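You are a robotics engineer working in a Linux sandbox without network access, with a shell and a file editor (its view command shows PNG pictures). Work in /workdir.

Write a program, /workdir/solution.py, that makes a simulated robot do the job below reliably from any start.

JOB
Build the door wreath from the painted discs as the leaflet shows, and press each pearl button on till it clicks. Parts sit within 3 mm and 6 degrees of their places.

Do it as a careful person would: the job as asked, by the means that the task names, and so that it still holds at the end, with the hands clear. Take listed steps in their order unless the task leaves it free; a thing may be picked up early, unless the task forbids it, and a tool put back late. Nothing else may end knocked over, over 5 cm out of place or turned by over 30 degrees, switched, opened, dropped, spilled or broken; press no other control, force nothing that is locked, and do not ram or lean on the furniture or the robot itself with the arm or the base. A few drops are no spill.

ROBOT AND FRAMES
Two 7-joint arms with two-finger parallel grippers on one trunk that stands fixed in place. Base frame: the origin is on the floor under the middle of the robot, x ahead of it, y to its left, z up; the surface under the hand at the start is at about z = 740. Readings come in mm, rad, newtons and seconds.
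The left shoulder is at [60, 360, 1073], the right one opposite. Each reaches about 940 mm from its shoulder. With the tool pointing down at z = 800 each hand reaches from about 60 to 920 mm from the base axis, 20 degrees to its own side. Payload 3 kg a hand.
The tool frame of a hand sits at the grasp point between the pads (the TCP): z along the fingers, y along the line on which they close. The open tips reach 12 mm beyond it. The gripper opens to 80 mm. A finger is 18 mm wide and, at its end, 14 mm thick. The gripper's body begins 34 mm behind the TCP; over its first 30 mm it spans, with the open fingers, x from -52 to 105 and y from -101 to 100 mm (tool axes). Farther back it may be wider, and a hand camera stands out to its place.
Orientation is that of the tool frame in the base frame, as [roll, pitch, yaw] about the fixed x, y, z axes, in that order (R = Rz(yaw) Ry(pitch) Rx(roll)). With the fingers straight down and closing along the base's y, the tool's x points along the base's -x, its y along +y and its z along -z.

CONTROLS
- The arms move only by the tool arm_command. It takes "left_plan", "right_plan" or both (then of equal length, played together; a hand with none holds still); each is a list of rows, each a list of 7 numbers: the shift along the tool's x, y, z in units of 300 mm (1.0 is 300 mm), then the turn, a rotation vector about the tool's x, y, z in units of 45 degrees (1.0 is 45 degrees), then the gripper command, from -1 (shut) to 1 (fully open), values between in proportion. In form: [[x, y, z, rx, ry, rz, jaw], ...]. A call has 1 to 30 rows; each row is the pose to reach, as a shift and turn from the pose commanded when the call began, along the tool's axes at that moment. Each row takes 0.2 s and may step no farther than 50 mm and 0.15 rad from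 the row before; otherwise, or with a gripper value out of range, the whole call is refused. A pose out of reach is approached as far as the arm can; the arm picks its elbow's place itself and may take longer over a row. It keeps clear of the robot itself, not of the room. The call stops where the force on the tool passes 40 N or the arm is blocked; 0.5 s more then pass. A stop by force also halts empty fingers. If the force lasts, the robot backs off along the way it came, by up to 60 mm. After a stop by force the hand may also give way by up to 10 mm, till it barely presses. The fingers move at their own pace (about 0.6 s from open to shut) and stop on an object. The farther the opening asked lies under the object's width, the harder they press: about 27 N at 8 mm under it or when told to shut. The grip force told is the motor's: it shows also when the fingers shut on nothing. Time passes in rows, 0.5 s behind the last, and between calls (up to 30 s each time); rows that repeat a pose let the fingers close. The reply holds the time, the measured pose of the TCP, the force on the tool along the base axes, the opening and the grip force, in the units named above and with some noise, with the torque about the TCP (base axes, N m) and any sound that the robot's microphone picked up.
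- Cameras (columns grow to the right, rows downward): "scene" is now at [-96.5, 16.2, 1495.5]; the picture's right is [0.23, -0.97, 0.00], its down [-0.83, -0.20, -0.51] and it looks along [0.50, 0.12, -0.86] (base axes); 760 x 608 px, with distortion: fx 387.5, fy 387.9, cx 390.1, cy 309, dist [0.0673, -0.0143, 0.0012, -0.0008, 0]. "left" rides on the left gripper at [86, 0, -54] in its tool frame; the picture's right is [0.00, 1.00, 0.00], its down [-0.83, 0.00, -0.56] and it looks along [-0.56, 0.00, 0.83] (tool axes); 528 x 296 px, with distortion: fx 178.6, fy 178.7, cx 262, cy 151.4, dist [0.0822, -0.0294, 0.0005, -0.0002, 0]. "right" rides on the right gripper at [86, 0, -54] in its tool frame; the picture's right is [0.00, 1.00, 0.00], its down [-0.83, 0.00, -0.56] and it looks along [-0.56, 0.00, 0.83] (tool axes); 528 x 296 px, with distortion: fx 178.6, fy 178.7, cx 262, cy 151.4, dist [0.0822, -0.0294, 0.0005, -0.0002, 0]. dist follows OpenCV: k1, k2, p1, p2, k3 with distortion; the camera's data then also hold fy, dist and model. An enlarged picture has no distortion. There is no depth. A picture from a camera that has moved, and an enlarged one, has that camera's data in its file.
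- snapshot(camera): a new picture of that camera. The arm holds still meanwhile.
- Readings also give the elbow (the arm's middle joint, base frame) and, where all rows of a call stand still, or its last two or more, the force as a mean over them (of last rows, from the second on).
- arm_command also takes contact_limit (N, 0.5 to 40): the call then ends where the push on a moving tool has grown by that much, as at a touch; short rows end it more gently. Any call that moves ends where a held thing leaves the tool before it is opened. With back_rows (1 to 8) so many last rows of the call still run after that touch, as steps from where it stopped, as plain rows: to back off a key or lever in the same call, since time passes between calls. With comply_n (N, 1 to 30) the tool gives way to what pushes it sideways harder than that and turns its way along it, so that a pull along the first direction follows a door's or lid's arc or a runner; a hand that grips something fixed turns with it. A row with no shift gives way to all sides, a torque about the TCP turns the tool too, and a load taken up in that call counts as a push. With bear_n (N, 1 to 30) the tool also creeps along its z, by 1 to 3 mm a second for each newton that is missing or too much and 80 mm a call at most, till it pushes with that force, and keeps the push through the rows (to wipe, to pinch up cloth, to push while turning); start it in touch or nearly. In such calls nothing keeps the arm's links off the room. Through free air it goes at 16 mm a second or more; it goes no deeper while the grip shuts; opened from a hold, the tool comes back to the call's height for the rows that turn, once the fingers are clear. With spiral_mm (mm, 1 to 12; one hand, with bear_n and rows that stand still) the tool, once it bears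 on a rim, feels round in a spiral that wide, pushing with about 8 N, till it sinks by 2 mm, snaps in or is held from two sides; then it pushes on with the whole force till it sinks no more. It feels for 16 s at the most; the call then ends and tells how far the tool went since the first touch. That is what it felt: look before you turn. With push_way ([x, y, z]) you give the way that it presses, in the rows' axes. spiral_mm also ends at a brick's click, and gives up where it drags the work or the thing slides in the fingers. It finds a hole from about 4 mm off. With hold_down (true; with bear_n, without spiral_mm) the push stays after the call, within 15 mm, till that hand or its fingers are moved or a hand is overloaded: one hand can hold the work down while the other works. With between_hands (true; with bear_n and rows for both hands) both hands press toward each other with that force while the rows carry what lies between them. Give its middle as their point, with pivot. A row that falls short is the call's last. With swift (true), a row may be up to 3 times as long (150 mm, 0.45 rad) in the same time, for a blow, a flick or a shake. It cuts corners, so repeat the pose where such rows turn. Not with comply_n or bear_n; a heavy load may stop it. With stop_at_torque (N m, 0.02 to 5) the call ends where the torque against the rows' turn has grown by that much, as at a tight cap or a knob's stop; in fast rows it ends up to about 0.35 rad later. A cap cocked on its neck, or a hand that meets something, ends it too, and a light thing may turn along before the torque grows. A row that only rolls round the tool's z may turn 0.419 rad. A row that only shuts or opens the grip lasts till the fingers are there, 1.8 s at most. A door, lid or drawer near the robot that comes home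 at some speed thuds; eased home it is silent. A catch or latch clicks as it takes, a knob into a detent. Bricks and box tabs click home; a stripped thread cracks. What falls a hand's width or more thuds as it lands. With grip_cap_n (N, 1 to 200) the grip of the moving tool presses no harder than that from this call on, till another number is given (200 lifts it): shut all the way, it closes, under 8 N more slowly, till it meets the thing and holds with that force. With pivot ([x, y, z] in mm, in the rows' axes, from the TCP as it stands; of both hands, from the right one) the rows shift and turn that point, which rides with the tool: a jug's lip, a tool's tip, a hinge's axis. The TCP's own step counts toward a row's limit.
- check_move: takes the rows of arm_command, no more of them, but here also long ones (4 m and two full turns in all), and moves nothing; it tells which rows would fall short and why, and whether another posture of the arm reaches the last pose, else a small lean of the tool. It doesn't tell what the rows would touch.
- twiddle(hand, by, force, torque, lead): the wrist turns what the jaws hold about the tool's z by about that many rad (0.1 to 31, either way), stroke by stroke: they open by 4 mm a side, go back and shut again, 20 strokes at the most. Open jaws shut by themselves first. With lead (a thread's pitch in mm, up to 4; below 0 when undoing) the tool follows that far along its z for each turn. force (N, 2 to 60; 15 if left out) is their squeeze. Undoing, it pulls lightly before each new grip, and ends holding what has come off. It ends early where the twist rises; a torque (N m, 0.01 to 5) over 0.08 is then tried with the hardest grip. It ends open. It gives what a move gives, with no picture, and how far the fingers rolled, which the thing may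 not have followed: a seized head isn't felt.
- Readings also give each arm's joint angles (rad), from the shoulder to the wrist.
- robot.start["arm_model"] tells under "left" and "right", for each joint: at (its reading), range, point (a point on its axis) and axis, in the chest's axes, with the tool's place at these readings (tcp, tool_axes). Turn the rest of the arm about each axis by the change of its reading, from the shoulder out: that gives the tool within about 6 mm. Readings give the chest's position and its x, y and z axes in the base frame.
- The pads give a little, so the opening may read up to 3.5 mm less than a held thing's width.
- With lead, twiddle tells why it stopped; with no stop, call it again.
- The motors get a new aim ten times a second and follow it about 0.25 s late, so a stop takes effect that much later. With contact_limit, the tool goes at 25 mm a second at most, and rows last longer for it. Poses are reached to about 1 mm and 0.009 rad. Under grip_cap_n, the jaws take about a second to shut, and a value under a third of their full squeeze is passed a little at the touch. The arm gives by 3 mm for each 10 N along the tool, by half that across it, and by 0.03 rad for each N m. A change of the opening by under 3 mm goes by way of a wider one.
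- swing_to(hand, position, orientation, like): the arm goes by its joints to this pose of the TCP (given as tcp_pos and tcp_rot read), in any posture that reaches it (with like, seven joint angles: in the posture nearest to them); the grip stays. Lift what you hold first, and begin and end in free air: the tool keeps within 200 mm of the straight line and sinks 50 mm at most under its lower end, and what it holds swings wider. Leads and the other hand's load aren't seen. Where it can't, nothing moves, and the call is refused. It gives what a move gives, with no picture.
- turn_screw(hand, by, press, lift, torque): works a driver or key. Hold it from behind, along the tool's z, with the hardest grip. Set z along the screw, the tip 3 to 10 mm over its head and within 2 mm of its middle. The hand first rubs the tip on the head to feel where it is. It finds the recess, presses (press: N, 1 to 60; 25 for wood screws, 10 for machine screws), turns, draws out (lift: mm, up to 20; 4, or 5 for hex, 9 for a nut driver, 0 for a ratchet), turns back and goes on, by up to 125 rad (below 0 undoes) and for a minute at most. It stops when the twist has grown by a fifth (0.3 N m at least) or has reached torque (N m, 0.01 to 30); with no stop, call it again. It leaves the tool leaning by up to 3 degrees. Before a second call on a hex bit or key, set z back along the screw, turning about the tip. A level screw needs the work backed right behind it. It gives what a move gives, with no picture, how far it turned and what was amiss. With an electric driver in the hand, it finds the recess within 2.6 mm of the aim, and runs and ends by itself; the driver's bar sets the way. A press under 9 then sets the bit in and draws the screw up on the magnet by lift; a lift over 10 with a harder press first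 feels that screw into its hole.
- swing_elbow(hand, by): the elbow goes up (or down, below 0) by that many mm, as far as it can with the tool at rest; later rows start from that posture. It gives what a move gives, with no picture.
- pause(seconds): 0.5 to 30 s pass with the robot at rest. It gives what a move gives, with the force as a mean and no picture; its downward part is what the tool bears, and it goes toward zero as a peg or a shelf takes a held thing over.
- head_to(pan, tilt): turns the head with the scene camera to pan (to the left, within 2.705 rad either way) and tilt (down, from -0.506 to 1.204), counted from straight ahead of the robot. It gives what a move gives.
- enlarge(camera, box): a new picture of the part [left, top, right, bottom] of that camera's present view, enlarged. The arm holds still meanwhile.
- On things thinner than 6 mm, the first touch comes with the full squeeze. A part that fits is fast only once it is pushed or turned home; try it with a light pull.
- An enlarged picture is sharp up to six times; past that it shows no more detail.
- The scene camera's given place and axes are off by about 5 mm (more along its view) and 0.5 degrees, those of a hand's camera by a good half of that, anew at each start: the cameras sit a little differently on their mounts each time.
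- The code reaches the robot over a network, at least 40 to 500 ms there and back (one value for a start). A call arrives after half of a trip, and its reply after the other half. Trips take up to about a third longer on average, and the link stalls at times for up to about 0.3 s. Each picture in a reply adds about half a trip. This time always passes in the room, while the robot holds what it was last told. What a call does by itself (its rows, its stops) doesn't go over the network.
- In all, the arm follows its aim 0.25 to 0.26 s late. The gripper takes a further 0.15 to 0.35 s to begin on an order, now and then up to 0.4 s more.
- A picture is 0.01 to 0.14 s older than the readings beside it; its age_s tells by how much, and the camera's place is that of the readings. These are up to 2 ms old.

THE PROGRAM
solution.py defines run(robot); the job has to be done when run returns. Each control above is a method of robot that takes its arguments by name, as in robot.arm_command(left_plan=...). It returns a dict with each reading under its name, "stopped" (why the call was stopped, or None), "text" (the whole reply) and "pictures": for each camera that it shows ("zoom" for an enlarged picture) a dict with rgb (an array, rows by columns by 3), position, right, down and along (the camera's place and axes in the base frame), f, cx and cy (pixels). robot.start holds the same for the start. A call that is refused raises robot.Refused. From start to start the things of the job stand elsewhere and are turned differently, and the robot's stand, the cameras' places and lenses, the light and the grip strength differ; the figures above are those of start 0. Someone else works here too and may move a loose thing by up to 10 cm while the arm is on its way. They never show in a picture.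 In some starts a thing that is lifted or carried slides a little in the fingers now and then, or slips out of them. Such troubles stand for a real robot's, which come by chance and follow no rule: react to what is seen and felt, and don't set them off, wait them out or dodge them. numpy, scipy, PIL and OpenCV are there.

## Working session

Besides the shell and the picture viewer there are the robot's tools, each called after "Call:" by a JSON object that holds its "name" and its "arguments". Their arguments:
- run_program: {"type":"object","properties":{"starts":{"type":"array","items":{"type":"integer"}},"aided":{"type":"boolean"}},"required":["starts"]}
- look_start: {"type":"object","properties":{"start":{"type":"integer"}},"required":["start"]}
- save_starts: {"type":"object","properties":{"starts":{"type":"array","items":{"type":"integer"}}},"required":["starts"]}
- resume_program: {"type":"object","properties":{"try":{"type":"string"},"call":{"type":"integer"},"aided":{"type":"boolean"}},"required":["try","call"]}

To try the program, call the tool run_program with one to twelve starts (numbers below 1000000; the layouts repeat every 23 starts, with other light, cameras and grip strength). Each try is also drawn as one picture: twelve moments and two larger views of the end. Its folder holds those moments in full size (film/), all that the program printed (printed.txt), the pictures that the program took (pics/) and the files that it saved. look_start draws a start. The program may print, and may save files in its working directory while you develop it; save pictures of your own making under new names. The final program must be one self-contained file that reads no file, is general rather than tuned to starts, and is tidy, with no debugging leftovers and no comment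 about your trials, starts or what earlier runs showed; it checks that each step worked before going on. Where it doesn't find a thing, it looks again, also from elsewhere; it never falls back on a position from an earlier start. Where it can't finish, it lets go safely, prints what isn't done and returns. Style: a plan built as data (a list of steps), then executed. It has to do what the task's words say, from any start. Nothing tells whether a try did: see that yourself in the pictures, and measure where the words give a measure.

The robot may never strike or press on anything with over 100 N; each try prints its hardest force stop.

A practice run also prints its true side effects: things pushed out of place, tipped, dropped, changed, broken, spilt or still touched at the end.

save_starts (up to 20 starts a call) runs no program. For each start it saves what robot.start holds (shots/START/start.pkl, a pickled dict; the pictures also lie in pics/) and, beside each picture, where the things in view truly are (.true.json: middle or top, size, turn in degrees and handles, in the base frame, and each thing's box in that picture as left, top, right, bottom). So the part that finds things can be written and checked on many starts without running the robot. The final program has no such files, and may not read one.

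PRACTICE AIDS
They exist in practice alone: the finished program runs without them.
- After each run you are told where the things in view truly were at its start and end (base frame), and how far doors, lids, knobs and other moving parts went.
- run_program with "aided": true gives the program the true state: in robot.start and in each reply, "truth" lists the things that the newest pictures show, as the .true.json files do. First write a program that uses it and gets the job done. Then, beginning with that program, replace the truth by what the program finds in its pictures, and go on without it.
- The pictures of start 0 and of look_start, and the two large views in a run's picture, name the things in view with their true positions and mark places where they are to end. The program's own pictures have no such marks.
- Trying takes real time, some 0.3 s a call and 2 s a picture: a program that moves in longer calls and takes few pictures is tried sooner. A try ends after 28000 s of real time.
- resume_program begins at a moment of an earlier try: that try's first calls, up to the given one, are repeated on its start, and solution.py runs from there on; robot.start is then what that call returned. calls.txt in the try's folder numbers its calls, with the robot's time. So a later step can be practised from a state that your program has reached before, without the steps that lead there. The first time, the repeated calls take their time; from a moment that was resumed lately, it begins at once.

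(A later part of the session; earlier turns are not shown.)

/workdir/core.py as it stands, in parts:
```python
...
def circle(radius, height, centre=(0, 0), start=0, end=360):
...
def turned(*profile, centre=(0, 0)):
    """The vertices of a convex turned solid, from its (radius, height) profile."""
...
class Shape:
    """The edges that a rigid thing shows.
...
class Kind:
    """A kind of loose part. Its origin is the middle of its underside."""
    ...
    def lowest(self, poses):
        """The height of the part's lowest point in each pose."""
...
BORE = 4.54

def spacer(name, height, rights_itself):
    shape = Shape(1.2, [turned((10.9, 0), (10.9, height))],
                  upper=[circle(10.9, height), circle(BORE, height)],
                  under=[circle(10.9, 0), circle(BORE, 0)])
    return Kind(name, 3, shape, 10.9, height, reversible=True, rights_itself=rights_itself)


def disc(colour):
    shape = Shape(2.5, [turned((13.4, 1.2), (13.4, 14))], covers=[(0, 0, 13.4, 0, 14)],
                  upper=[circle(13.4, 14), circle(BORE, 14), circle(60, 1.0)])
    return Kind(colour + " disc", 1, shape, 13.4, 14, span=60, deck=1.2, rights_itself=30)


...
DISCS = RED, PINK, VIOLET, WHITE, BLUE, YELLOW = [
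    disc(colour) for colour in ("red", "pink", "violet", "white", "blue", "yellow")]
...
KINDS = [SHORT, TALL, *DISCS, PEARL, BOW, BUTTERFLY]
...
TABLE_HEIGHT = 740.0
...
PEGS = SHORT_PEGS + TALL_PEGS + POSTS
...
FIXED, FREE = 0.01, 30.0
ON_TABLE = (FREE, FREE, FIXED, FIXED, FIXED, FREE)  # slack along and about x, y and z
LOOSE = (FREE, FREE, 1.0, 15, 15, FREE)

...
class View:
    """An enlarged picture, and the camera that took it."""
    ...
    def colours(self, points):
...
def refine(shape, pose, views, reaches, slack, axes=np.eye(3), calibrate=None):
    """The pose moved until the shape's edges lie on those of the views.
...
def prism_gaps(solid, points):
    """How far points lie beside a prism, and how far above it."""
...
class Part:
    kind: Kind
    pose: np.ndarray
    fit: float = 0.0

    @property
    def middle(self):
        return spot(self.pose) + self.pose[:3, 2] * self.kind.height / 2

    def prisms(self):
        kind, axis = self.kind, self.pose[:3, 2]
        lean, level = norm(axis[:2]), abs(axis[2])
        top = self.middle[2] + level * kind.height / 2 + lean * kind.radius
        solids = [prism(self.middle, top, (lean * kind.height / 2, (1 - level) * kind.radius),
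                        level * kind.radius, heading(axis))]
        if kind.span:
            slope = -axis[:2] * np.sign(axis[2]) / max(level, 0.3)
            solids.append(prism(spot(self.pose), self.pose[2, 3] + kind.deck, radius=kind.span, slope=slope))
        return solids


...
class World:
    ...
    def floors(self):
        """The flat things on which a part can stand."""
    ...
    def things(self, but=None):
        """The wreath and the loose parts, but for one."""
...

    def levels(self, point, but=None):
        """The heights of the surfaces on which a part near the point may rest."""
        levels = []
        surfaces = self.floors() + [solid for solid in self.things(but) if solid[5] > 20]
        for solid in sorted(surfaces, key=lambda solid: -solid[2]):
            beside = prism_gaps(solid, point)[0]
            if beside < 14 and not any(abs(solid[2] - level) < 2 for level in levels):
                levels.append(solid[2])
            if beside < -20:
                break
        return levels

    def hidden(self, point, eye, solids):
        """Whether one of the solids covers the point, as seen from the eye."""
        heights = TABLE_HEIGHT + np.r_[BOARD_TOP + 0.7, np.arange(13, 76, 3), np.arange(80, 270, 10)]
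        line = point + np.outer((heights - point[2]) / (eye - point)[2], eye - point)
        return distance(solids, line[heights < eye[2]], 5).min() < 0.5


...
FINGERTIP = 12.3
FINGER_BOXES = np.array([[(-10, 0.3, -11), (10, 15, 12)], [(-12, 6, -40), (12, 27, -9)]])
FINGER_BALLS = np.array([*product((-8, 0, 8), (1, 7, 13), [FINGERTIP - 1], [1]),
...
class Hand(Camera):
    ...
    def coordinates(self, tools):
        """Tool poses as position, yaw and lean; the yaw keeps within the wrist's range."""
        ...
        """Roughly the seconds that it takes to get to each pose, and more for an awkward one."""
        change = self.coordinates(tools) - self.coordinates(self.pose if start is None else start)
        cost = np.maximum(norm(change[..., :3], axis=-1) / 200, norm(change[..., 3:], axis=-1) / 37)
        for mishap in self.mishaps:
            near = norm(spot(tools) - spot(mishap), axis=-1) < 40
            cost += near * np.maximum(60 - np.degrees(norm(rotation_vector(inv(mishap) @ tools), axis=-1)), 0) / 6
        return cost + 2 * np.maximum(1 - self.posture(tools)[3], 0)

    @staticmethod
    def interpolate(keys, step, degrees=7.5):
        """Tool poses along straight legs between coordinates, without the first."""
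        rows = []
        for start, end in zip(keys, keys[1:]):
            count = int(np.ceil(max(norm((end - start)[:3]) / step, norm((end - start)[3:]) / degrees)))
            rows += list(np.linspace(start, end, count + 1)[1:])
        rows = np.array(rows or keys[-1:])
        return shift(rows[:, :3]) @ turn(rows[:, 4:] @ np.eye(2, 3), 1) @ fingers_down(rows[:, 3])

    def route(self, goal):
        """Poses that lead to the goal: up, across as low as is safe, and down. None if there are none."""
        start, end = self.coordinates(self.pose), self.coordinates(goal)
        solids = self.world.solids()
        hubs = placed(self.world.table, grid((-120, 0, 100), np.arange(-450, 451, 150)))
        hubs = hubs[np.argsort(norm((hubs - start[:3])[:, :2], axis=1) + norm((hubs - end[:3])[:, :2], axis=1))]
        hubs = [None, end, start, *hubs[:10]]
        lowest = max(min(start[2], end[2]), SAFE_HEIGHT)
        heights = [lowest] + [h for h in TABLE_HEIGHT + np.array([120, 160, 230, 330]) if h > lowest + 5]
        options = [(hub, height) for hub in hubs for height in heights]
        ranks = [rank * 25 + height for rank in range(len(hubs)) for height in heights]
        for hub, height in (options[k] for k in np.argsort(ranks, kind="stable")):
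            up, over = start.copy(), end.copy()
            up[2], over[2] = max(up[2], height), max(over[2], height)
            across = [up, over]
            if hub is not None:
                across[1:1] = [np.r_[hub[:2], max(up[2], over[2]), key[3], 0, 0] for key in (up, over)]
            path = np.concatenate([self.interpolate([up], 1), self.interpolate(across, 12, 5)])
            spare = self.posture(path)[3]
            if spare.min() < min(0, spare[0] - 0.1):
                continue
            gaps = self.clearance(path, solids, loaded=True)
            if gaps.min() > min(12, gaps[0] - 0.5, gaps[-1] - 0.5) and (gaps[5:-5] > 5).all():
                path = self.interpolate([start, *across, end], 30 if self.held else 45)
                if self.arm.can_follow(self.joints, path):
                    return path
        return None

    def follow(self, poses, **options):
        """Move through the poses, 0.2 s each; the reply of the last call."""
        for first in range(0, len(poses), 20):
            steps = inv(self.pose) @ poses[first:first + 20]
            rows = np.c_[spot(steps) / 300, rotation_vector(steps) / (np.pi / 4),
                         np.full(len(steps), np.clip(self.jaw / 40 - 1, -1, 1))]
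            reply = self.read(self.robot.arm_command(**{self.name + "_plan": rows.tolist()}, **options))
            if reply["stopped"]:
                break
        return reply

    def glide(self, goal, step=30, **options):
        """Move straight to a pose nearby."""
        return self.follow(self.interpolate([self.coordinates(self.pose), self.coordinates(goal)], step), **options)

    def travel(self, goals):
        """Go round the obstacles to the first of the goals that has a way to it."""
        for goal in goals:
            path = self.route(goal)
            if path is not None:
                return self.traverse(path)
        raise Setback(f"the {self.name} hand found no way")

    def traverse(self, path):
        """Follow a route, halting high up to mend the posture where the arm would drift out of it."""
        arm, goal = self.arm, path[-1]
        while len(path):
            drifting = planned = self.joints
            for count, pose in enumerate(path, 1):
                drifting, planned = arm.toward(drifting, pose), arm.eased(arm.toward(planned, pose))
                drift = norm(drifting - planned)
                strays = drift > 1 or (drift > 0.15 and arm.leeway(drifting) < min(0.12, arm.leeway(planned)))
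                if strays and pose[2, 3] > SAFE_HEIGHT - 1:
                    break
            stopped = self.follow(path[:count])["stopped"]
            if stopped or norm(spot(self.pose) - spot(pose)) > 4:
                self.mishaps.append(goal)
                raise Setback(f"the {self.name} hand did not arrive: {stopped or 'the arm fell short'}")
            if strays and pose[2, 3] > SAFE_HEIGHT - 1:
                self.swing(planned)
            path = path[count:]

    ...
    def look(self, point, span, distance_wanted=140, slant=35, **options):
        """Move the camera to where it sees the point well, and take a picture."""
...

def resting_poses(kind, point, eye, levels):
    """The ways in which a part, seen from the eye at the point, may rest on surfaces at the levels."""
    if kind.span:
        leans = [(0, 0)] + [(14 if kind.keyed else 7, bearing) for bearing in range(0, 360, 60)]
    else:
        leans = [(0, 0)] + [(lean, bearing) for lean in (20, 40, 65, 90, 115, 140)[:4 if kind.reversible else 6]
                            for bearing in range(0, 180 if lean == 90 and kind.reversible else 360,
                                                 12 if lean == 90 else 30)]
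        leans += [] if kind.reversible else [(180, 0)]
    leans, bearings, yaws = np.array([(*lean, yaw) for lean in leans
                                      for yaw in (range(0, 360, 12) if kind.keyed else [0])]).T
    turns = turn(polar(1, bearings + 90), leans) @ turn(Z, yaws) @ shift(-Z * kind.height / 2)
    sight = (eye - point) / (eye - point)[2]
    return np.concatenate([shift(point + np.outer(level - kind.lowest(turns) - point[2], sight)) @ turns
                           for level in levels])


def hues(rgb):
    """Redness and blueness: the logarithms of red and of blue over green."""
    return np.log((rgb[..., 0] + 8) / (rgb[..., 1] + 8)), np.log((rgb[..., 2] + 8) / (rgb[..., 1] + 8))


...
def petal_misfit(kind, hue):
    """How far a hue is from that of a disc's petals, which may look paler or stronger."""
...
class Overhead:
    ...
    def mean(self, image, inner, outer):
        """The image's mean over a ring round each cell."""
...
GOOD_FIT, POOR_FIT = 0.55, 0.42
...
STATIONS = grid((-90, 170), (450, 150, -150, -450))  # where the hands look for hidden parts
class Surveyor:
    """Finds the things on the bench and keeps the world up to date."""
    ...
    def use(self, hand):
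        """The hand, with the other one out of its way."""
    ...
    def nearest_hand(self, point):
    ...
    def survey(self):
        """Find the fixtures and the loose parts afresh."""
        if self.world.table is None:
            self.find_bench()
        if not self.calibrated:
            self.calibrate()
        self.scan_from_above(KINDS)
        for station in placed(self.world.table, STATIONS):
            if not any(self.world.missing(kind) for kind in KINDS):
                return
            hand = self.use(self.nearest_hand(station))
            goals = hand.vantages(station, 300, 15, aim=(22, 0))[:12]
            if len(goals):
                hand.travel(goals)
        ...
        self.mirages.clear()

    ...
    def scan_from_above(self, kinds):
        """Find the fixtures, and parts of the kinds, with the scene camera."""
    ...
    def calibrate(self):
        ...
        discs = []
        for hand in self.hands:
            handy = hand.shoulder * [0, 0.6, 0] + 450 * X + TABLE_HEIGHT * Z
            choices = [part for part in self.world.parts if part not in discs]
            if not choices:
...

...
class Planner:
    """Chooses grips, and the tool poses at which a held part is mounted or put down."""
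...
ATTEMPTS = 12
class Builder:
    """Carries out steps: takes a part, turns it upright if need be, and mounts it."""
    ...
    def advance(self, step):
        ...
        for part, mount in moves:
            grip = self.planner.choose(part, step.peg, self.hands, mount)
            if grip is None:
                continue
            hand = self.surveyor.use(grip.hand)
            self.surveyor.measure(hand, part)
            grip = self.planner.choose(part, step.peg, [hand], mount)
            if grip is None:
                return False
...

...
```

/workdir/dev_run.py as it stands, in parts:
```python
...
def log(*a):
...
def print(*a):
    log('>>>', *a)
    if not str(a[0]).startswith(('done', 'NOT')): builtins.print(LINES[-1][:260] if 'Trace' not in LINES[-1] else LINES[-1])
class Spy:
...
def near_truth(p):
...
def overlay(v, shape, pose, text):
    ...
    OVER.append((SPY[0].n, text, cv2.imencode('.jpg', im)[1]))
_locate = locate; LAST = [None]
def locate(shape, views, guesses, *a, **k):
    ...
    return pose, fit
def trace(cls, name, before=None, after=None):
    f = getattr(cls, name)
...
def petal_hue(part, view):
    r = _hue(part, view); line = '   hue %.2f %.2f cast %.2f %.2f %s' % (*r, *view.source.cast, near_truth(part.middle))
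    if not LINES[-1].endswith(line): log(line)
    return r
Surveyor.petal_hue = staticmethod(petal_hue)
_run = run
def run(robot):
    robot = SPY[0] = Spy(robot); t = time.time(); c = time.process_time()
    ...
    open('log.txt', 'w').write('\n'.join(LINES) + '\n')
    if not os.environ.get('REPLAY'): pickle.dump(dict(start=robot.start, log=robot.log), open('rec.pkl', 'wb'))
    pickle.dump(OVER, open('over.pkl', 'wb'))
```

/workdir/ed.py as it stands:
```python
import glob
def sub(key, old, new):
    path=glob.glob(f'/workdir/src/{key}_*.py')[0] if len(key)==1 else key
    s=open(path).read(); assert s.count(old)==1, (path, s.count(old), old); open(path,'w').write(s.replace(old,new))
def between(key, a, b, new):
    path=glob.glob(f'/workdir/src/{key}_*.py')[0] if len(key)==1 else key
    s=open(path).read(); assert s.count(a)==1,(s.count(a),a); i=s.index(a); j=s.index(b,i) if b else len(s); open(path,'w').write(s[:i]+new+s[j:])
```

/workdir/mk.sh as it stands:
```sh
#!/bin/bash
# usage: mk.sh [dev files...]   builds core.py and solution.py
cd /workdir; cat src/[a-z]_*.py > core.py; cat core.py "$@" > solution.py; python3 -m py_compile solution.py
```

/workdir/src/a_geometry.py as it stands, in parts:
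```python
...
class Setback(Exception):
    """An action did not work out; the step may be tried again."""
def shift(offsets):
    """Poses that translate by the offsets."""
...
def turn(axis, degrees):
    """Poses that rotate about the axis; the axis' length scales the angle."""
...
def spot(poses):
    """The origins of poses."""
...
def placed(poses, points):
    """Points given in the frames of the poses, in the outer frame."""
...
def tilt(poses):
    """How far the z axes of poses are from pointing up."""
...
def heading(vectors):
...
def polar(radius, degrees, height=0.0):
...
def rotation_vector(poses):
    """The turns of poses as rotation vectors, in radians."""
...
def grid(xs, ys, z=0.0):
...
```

```bash
cd /workdir; cat > /tmp/e.py <<'E'
import sys; sys.path.insert(0,'/workdir')
from ed import *
between('b','def spacer(','def disc(','''def spacer(name, height, rights_itself):
    shape = Shape(1.2, [turned((10.45, 0), (10.9, 0.45), (10.9, height - 0.45), (10.45, height))],
                  upper=[circle(10.77, height - 0.13), circle(BORE, height)],
                  under=[circle(10.77, 0.13), circle(BORE, 0)])
    return Kind(name, 3, shape, 10.9, height, reversible=True, rights_itself=rights_itself)


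''')
sub('e','[(-10, 0.3, -11), (10, 15, 12)]','[(-10, -0.7, -11), (10, 15, 12)]')
sub('c','LOOSE = (FREE, FREE, 1.0, 15, 15, FREE)','LEVEL, LOOSE = (FREE, FREE, 1.0, FIXED, FIXED, FREE), (FREE, FREE, 1.0, 15, 15, FREE)')
# resting poses
between('f','def resting_poses','def hues','''def flat_leans(kind):
    """The leans and their bearings in which a part can rest on a flat surface."""
    if kind.span:
        return [(0, 0)]
    lying = [(90, bearing) for bearing in range(0, 180 if kind.reversible else 360, 12)]
    return [(0, 0)] + lying + ([] if kind.reversible else [(180, 0)])


def propped_leans(kind):
    """The leans and their bearings in which a part may be propped up by something."""
    if kind.span:
        return list(product([14 if kind.keyed else 7], range(0, 360, 60)))
    return list(product((20, 40, 65) if kind.reversible else (20, 40, 65, 115, 140), range(0, 360, 30)))


def resting_poses(kind, leans, point, eye, level):
    """The poses of a part that is seen from the eye at the point and rests on a surface at the level."""
    leans, bearings, yaws = np.array([(*lean, yaw) for lean in leans
                                      for yaw in (range(0, 360, 12) if kind.keyed else [0])]).T
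    turns = turn(polar(1, bearings + 90), leans) @ turn(Z, yaws) @ shift(-Z * kind.height / 2)
    sight = (eye - point) / (eye - point)[2]
    return shift(point + np.outer(level - kind.lowest(turns) - point[2], sight)) @ turns


''')
between('d','    def levels(','    def hidden(','''    def surfaces(self, but=None):
        """The solids on which a part can rest, highest first."""
        return sorted(self.floors() + [solid for solid in self.things(but) if solid[5] > 20], key=lambda solid: -solid[2])

    def levels(self, point, but=None):
        """The heights of the surfaces on which a part near the point may rest."""
        levels = []
        for solid in self.surfaces(but):
            beside = prism_gaps(solid, point)[0]
            if beside < 20 and not any(abs(solid[2] - level) < 2 for level in levels):
                levels.append(solid[2])
            if beside < -25:
                break
        return levels

    def bears(self, part, level, but=None):
        """Whether the part could lie flat at the level: on a surface there, and clear of the higher ones."""
        girth = 0.7 * part.kind.span or min(part.kind.radius, part.kind.height / 2) - 4
        for solid in self.surfaces(but):
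            if prism_gaps(solid, part.middle)[0] < (girth if solid[2] > level + 2 else 3):
                return abs(solid[2] - level) <= 2
        return False

''')
between('g','    @staticmethod\n    def petal_hue','    @staticmethod\n    def confirm','''    @staticmethod
    def petal_hue(part, view):
        """The hue of a disc's petals, from the sectors that show their dark rim."""
        petals, rim = (np.array([view.colours(placed(part.pose, circle(radius, 1))) for radius in radii])
                       for radii in (range(22, 46, 3), (56, 57, 58)))
        contrast = petals.max(-1).mean(0) / (rim.max(-1).mean(0) + 8)
        shown = contrast >= min(1.4, np.median(contrast[contrast >= np.median(contrast)]))
        return np.median(hues(petals[:, shown].reshape(-1, 3)), axis=1) - view.source.cast

    def examine(self, kind, views, point, radius, but=None):
        """The part of the kind that best explains the views near the point."""
        world, eye, step = self.world, views[-1].eye, 2 if kind.span else 1
        levels, options = world.levels(point, but), []
        for level in levels:
            guesses = resting_poses(kind, flat_leans(kind), point, eye, level)
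            pose, fit = locate(kind.shape, views, guesses, radius, step, LEVEL)
            drop = kind.lowest(pose) - level
            pose = refine(kind.shape, shift(-Z * drop) @ pose, views, (2.5, 1.5, 1, 0.7), ON_TABLE)
            odd = abs(drop) > 2.5 or not world.bears(Part(kind, pose), level, but)
            options.append((fit - 0.12 * odd, Part(kind, pose, fit)))
        guesses = np.concatenate([resting_poses(kind, propped_leans(kind), point, eye, level) for level in levels])
        pose, fit = locate(kind.shape, views, guesses, radius, step, LOOSE, keep=5)
        options.append((fit - 0.07, Part(kind, pose, fit)))
        part = max(options, key=lambda option: option[0])[1]
        if kind.reversible and tilt(part.pose) > 90:
            part.pose = part.pose @ shift(Z * kind.height) @ turn(X, 180)
        return part

    def measure(self, hand, part):
        """Look at a part from close by, until two looks agree on how it lies."""
        kind, views, eyes = part.kind, [], []
        for _ in range(4):
            view = hand.look(part.middle, 2.2 * kind.extent + 35, unlike=eyes, but=part)
            eyes.append(view.eye)
            found = self.examine(kind, views[-1:] + [view], part.middle, 14, but=part)
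            if kind in DISCS and min(DISCS, key=lambda disc: petal_misfit(disc, self.petal_hue(found, view))) is not kind:
                found.fit = 0
            if found.fit > POOR_FIT:
                as_before = max(tilt(found.pose), tilt(part.pose)) < 1 and norm(found.middle - part.middle) < 3
                part.pose, part.fit = found.pose, found.fit
                if found.fit > GOOD_FIT and (views or as_before):
                    part.measured = True
                    return
                views.append(view)
            elif views:
                views.clear()
            elif len(eyes) > 1:
                break
        self.world.parts.remove(part)
        self.mirages.append(part.middle)
        raise Setback(f"the {kind.name} is not where it was seen")

''')
sub('d','''    fit: float = 0.0

''','''    fit: float = 0.0
    measured: bool = False  # from close by

''')
between('g','        self.scan_from_above(KINDS)\n','            if not any(self.world.missing','''        known = [part.middle for part in self.world.parts]
        self.scan_from_above(KINDS)
        lost = [point for point in known if all(norm(part.middle - point) > 15 for part in self.world.parts)]
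        for station in [*lost[:3], *placed(self.world.table, STATIONS)]:
''')
sub('g','''            handy = hand.shoulder * [0, 0.6, 0] + 450 * X + TABLE_HEIGHT * Z
''','''            handy = hand.shoulder * [0, 0.6, 0] + 520 * X + TABLE_HEIGHT * Z
''')
# routes
between('e','    def route(self, goal):','        lowest = max(min(start[2]','''    def route(self, goal, detours=True):
        """Poses that lead to the goal: up, across as low as is safe, and down. None if there are none."""
        start, end = self.coordinates(self.pose), self.coordinates(goal)
        solids, hubs = self.world.solids(), [None]
        if detours:
            places = placed(self.world.table, grid((-120, 0, 100), np.arange(-450, 451, 100)))
            lengths = norm((places - start[:3])[:, :2], axis=1) + norm((places - end[:3])[:, :2], axis=1)
            roomy = [self.shoulder + polar(470, heading(key[:3] - self.shoulder)) for key in (end, start)]
            hubs += [end, start, *roomy, *places[np.argsort(lengths)[:10]]]
''')
sub('e','''        for goal in goals:
            path = self.route(goal)
''','''        for detours, goal in product((False, True), goals):
            path = self.route(goal, detours)
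''')
sub('e','norm(spot(self.pose) - spot(pose)) > 4:','norm(spot(self.pose) - spot(pose)) > 12:')
sub('i','''            grip = self.planner.choose(part, step.peg, self.hands, mount)
            if grip is None:
                continue
''','''            grip = self.planner.choose(part, step.peg, self.hands, mount)
            if grip is None and not part.measured:
                self.surveyor.measure(self.surveyor.use(self.surveyor.nearest_hand(part.middle)), part)
                grip = self.planner.choose(part, step.peg, self.hands, mount)
            if grip is None:
                continue
''')
# dev wrapper
between('dev_run.py','_locate = locate','def trace(','''_locate = locate; FITS = []; WORLDS = []; B = [None]
_vinit = View.__init__
def vinit(s, *a): _vinit(s, *a); s.n = SPY[0].n
View.__init__ = vinit
def true_part(kind, p):
    word = kind.name.split()[0]; T = [t for t in SPY[0].things if word in t['name'] and norm(t['centre'] - p) < 25]
    return min(T, key=lambda t: norm(t['centre'] - p)) if T else None
def locate(shape, views, guesses, *a, **k):
    pose, fit = _locate(shape, views, guesses, *a, **k); f = sys._getframe(1); who = f.f_code.co_name
    kind = [k for k in KINDS if k.shape is shape]; nm = kind[0].name if kind else ''
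    if who == 'examine': return pose, fit
    FITS.append((who, nm, [v.n for v in views], guesses[0], pose, fit))
    if who == 'check_grip':
        h = f.f_locals['hand']; a, b = h.held, Part(kind[0], inv(h.pose) @ pose); t = true_part(kind[0], placed(h.pose, a.middle[None])[0])
        log('  ', who, nm, 'was', a.middle, 'moved', b.middle - a.middle, 'turned', np.degrees(rotation_vector(b.pose @ inv(a.pose))), 'fit %.2f' % fit, 'w', h.opening,
            'TRUE moved %s tilt %s (%.0f)' % (placed(inv(h.pose), np.array([t['centre']], float))[0] - a.middle, t['tilt'], tilt(pose)) if t else '')
    elif who in ('check_peg', 'confirm', 'check_seat'):
        log('  ', who, nm, 'moved', spot(pose) - spot(guesses[0]), 'turn %.1f' % np.degrees(norm(rotation_vector(inv(guesses[0]) @ pose))), 'fit %.2f' % fit)
    else: log('  ', who, nm, spot(pose), 'yaw %.1f fit %.2f' % (heading(pose[:3, 0]), fit))
    overlay(views[-1], shape, pose, '%d %s %s %.2f' % (SPY[0].n, who, nm, fit))
    return pose, fit
_examine = Surveyor.examine
def examine(s, kind, views, point, *a, **k):
    part = _examine(s, kind, views, point, *a, **k); who = sys._getframe(1).f_code.co_name
    log('  ', who, kind.name, views[-1].source.name, len(views), part.middle, 'tilt %.0f fit %.2f' % (tilt(part.pose), part.fit), near_truth(part.middle))
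    FITS.append((who, kind.name, [v.n for v in views], point, part.pose, part.fit))
    for v in views: overlay(v, kind.shape, part.pose, '%d %s %s %.2f' % (SPY[0].n, who, kind.name, part.fit))
    return part
Surveyor.examine = examine
def snapshot(why):
    b = B[0]; w = b.world
    if w.table is None: return
    WORLDS.append(dict(n=SPY[0].n, why=why, table=w.table, leaflet=w.leaflet, boards=list(w.boards), ring=w.wreath.pose, doubt=w.doubt,
        stacks=[[k.name for k in w.wreath.stacks[p]] for p in PEGS], parts=[(p.kind.name, p.pose, p.fit) for p in w.parts],
        held=[h.held and (h.held.kind.name, h.held.pose) for h in b.hands], mishaps=[list(h.mishaps) for h in b.hands]))
_binit = Builder.__init__
def binit(s, robot): B[0] = s; _binit(s, robot)
Builder.__init__ = binit
_choose = Planner.choose
def choose(*a, **k): snapshot('choose'); return _choose(*a, **k)
Planner.choose = choose
''')
sub('dev_run.py',"    log('>>>', *a)\n","    log('>>>', *a); snapshot(str(a[0]))\n")
sub('dev_run.py',"dict(start=robot.start, log=robot.log)","dict(start=robot.start, log=robot.log, fits=FITS, worlds=WORLDS, mounts={c.name: c.mount for c in [B[0].surveyor.head, *B[0].hands]})")
sub('dev_run.py',"if not LINES[-1].endswith(line): log(line)","if not any(l.endswith(line) for l in LINES[-8:]): log(line)")
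sub('dev_run.py',"_run = run\n","_run = run; ATTEMPTS = 5\n")
E
python3 /tmp/e.py; ./mk.sh dev_run.py
```

```text
(no output)
```

Call:
{"name": "run_program", "arguments": {"starts": [0,1,2], "aided": true}}

```text
start 0: the program ran to its end; ended at 962 s after 730 calls; force stops 0; side effects: none; picture: runs/011_start0/film.png
truly, at the start (base frame, mm): wreath ring middle [448.0, 190.0, 772.0], turned -90.0 degrees; short spacer middle [606.0, 346.0, 746.0], turned -2.0 degrees; violet flower disc middle [353.0, 570.0, 756.0], turned -90.0 degrees; tall spacer middle [336.0, -337.0, 754.0], turned 70.0 degrees; yellow flower disc middle [353.0, -190.0, 756.0], turned -40.0 degrees; short spacer middle [309.0, 431.0, 755.0], turned -113.0 degrees; pink flower disc middle [456.0, 440.0, 756.0], turned 10.0 degrees; tall spacer middle [456.0, -193.0, 763.0], turned -90.0 degrees; blue flower disc middle [456.0, -60.0, 756.0], turned 60.0 degrees; red flower disc middle [559.0, 570.0, 756.0], turned 110.0 degrees; tall spacer middle [349.0, 25.0, 750.0], turned 2.0 degrees; white flower disc middle [559.0, -190.0, 756.0], turned 160.0 degrees; wooden bow middle [566.0, 440.0, 758.0], turned -90.0 degrees; wooden butterfly middle [577.0, -60.0, 758.0], turned -90.0 degrees; pearl button middle [573.0, 709.0, 748.0], turned -127.0 degrees; pearl button middle [304.0, -58.0, 757.0], turned 147.0 degrees
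truly, at the end (base frame, mm): wreath ring middle [454.0, 188.0, 772.0], turned -92.0 degrees; short spacer middle [371.0, 243.0, 760.0], turned -122.0 degrees; violet flower disc middle [451.0, 94.0, 773.0], turned -176.0 degrees; yellow flower disc middle [537.0, 141.0, 789.0], turned -103.0 degrees; pink flower disc middle [541.0, 238.0, 773.0], turned -1.0 degrees; blue flower disc middle [457.0, 290.0, 789.0], turned 3.0 degrees; red flower disc middle [371.0, 244.0, 773.0], turned 136.0 degrees; white flower disc middle [368.0, 146.0, 789.0], turned 88.0 degrees; wooden bow middle [566.0, 440.0, 758.0], turned -90.0 degrees; wooden butterfly middle [577.0, -60.0, 758.0], turned -90.0 degrees; pearl button middle [573.0, 709.0, 748.0], turned -127.0 degrees; pearl button middle [333.0, -81.0, 757.0], turned 147.0 degrees; pearl button middle [356.0, 713.0, 748.0], turned -136.0 degrees; pearl button middle [393.0, -334.0, 748.0], turned -26.0 degrees; pearl button middle [371.0, 244.0, 789.0], turned -168.0 degrees; pearl button middle [398.0, -52.0, 757.0], turned -108.0 degrees
[501 684s] >>> picture 6, pearl button at 150 degrees from the hanger: the pearl button is not where it was seen
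[534 719s] >>> picture 6, pearl button at 150 degrees from the hanger: the right hand did not arrive: the arm fell short
[597 792s] >>> picture 6, pearl button at 150 degrees from the hanger: the right hand found no way
[675 885s] >>> picture 6, pearl button at 150 degrees from the hanger: the peg is not where it was seen
[723 945s] >>> picture 6, pearl button at 150 degrees from the hanger: the peg is not where it was seen
END calls 730 pics 258 robot 962s real 873s cpu 118s done 12

start 1: the program ran to its end; ended at 1029 s after 775 calls; force stops 0; side effects: wr button4 is still touched; picture: runs/011_start1/film.png
truly, at the start (base frame, mm): wreath ring middle [548.0, 140.0, 772.0], turned -90.0 degrees; short spacer middle [476.0, 631.0, 746.0], turned -85.0 degrees; violet flower disc middle [453.0, 520.0, 756.0], turned -90.0 degrees; tall spacer middle [362.0, -83.0, 750.0], turned -91.0 degrees; yellow flower disc middle [420.0, -312.0, 756.0], turned 166.0 degrees; short spacer middle [365.0, 285.0, 746.0], turned -42.0 degrees; pink flower disc middle [556.0, 390.0, 756.0], turned 10.0 degrees; tall spacer middle [621.0, -238.0, 763.0], turned -26.0 degrees; blue flower disc middle [555.0, -119.0, 756.0], turned 61.0 degrees; short spacer middle [600.0, 634.0, 746.0], turned 110.0 degrees; red flower disc middle [811.0, 534.0, 747.0], turned -77.0 degrees; tall spacer middle [526.0, -375.0, 754.0], turned -34.0 degrees; white flower disc middle [736.0, -320.0, 754.0], turned -9.0 degrees; wooden bow middle [692.0, 330.0, 758.0], turned -76.0 degrees; wooden butterfly middle [699.0, -137.0, 758.0], turned 3.0 degrees; pearl button middle [543.0, 636.0, 749.0], turned 172.0 degrees
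truly, at the end (base frame, mm): wreath ring middle [477.0, 157.0, 772.0], turned -90.0 degrees; violet flower disc middle [478.0, 64.0, 773.0], turned -46.0 degrees; yellow flower disc middle [562.0, 113.0, 789.0], turned 145.0 degrees; pink flower disc middle [561.0, 211.0, 773.0], turned -10.0 degrees; tall spacer middle [392.0, 112.0, 768.0], turned 52.0 degrees; blue flower disc middle [476.0, 259.0, 789.0], turned 83.0 degrees; red flower disc middle [392.0, 210.0, 773.0], turned 15.0 degrees; tall spacer middle [476.0, 259.0, 768.0], turned -152.0 degrees; white flower disc middle [393.0, 112.0, 789.0], turned -21.0 degrees; wooden bow middle [692.0, 330.0, 758.0], turned -76.0 degrees; wooden butterfly middle [699.0, -137.0, 758.0], turned 3.0 degrees; pearl button middle [543.0, 636.0, 749.0], turned 172.0 degrees; pearl button middle [561.0, 212.0, 789.0], turned -158.0 degrees; pearl button middle [392.0, 210.0, 789.0], turned -60.0 degrees; pearl button middle [501.0, -145.0, 757.0], turned 17.0 degrees; pearl button middle [470.0, 58.0, 813.0], turned 49.0 degrees
[117 129s] >>> picture 2, short spacer at 150 degrees from the hanger: the peg is not where it was seen
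[514 685s] >>> picture 6, pearl button at 150 degrees from the hanger: something keeps the fingers from the pearl button
[672 895s] >>> picture 6, pearl button at -90 degrees from the hanger: the pearl button is not where it was seen
[703 943s] >>> picture 6, pearl button at -90 degrees from the hanger: the pearl button is not where it was seen
[770 1024s] >>> picture 6, pearl button at -90 degrees from the hanger: the pearl button does not go on
[771 1025s] >>> picture 6, pearl button at -90 degrees from the hanger: the left hand found no way
[772 1026s] >>> picture 6, pearl button at -90 degrees from the hanger: the left hand found no way
[773 1027s] >>> clearing the hands: the left hand found no way
[774 1028s] >>> clearing the hands: the left hand found no way
[775 1029s] >>> clearing the hands: the left hand found no way
END calls 775 pics 250 robot 1029s real 974s cpu 123s done 14

start 2: the program ran to its end; ended at 284 s after 247 calls; force stops 0; side effects: none; picture: runs/011_start2/film.png
truly, at the start (base frame, mm): wreath ring middle [521.0, 189.0, 772.0], turned -91.0 degrees; short spacer middle [366.0, 472.0, 755.0], turned 117.0 degrees; violet flower disc middle [364.0, 618.0, 756.0], turned 51.0 degrees; tall spacer middle [497.0, -227.0, 763.0], turned 129.0 degrees; yellow flower disc middle [360.0, -259.0, 756.0], turned -54.0 degrees; short spacer middle [729.0, 477.0, 746.0], turned -176.0 degrees; pink flower disc middle [506.0, 431.0, 756.0], turned 10.0 degrees; tall spacer middle [489.0, -358.0, 754.0], turned 4.0 degrees; blue flower disc middle [503.0, -64.0, 756.0], turned 61.0 degrees; short spacer middle [347.0, 358.0, 752.0], turned -8.0 degrees; red flower disc middle [667.0, 626.0, 756.0], turned 58.0 degrees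; tall spacer middle [340.0, -104.0, 763.0], turned 24.0 degrees; white flower disc middle [608.0, -192.0, 756.0], turned 161.0 degrees; wooden bow middle [616.0, 432.0, 758.0], turned -90.0 degrees; wooden butterfly middle [623.0, -62.0, 758.0], turned -89.0 degrees; pearl button middle [617.0, 369.0, 757.0], turned 137.0 degrees
truly, at the end (base frame, mm): wreath ring middle [521.0, 189.0, 772.0], turned -91.0 degrees; short spacer middle [366.0, 472.0, 755.0], turned 117.0 degrees; tall spacer middle [497.0, -227.0, 763.0], turned 129.0 degrees; yellow flower disc middle [360.0, -259.0, 756.0], turned -54.0 degrees; short spacer middle [729.0, 477.0, 746.0], turned -176.0 degrees; pink flower disc middle [506.0, 431.0, 756.0], turned 10.0 degrees; tall spacer middle [489.0, -358.0, 754.0], turned 4.0 degrees; blue flower disc middle [503.0, -64.0, 756.0], turned 61.0 degrees; short spacer middle [347.0, 358.0, 752.0], turned -8.0 degrees; red flower disc middle [667.0, 626.0, 756.0], turned 58.0 degrees; tall spacer middle [340.0, -104.0, 763.0], turned 24.0 degrees; white flower disc middle [608.0, -192.0, 756.0], turned 161.0 degrees; wooden bow middle [616.0, 432.0, 758.0], turned -90.0 degrees; wooden butterfly middle [623.0, -62.0, 758.0], turned -89.0 degrees; pearl button middle [617.0, 369.0, 757.0], turned 137.0 degrees; pearl button middle [325.0, 76.0, 748.0], turned -68.0 degrees
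[57 62s] >>> picture 2, short spacer at 150 degrees from the hanger: the cameras disagree about the discs
[109 118s] >>> picture 2, short spacer at 150 degrees from the hanger: the cameras disagree about the discs
[154 167s] >>> picture 2, short spacer at 150 degrees from the hanger: the cameras disagree about the discs
[200 222s] >>> picture 2, short spacer at 150 degrees from the hanger: the cameras disagree about the discs
[246 280s] >>> picture 2, short spacer at 150 degrees from the hanger: the cameras disagree about the discs
END calls 247 pics 118 robot 284s real 234s cpu 27s done 0
```

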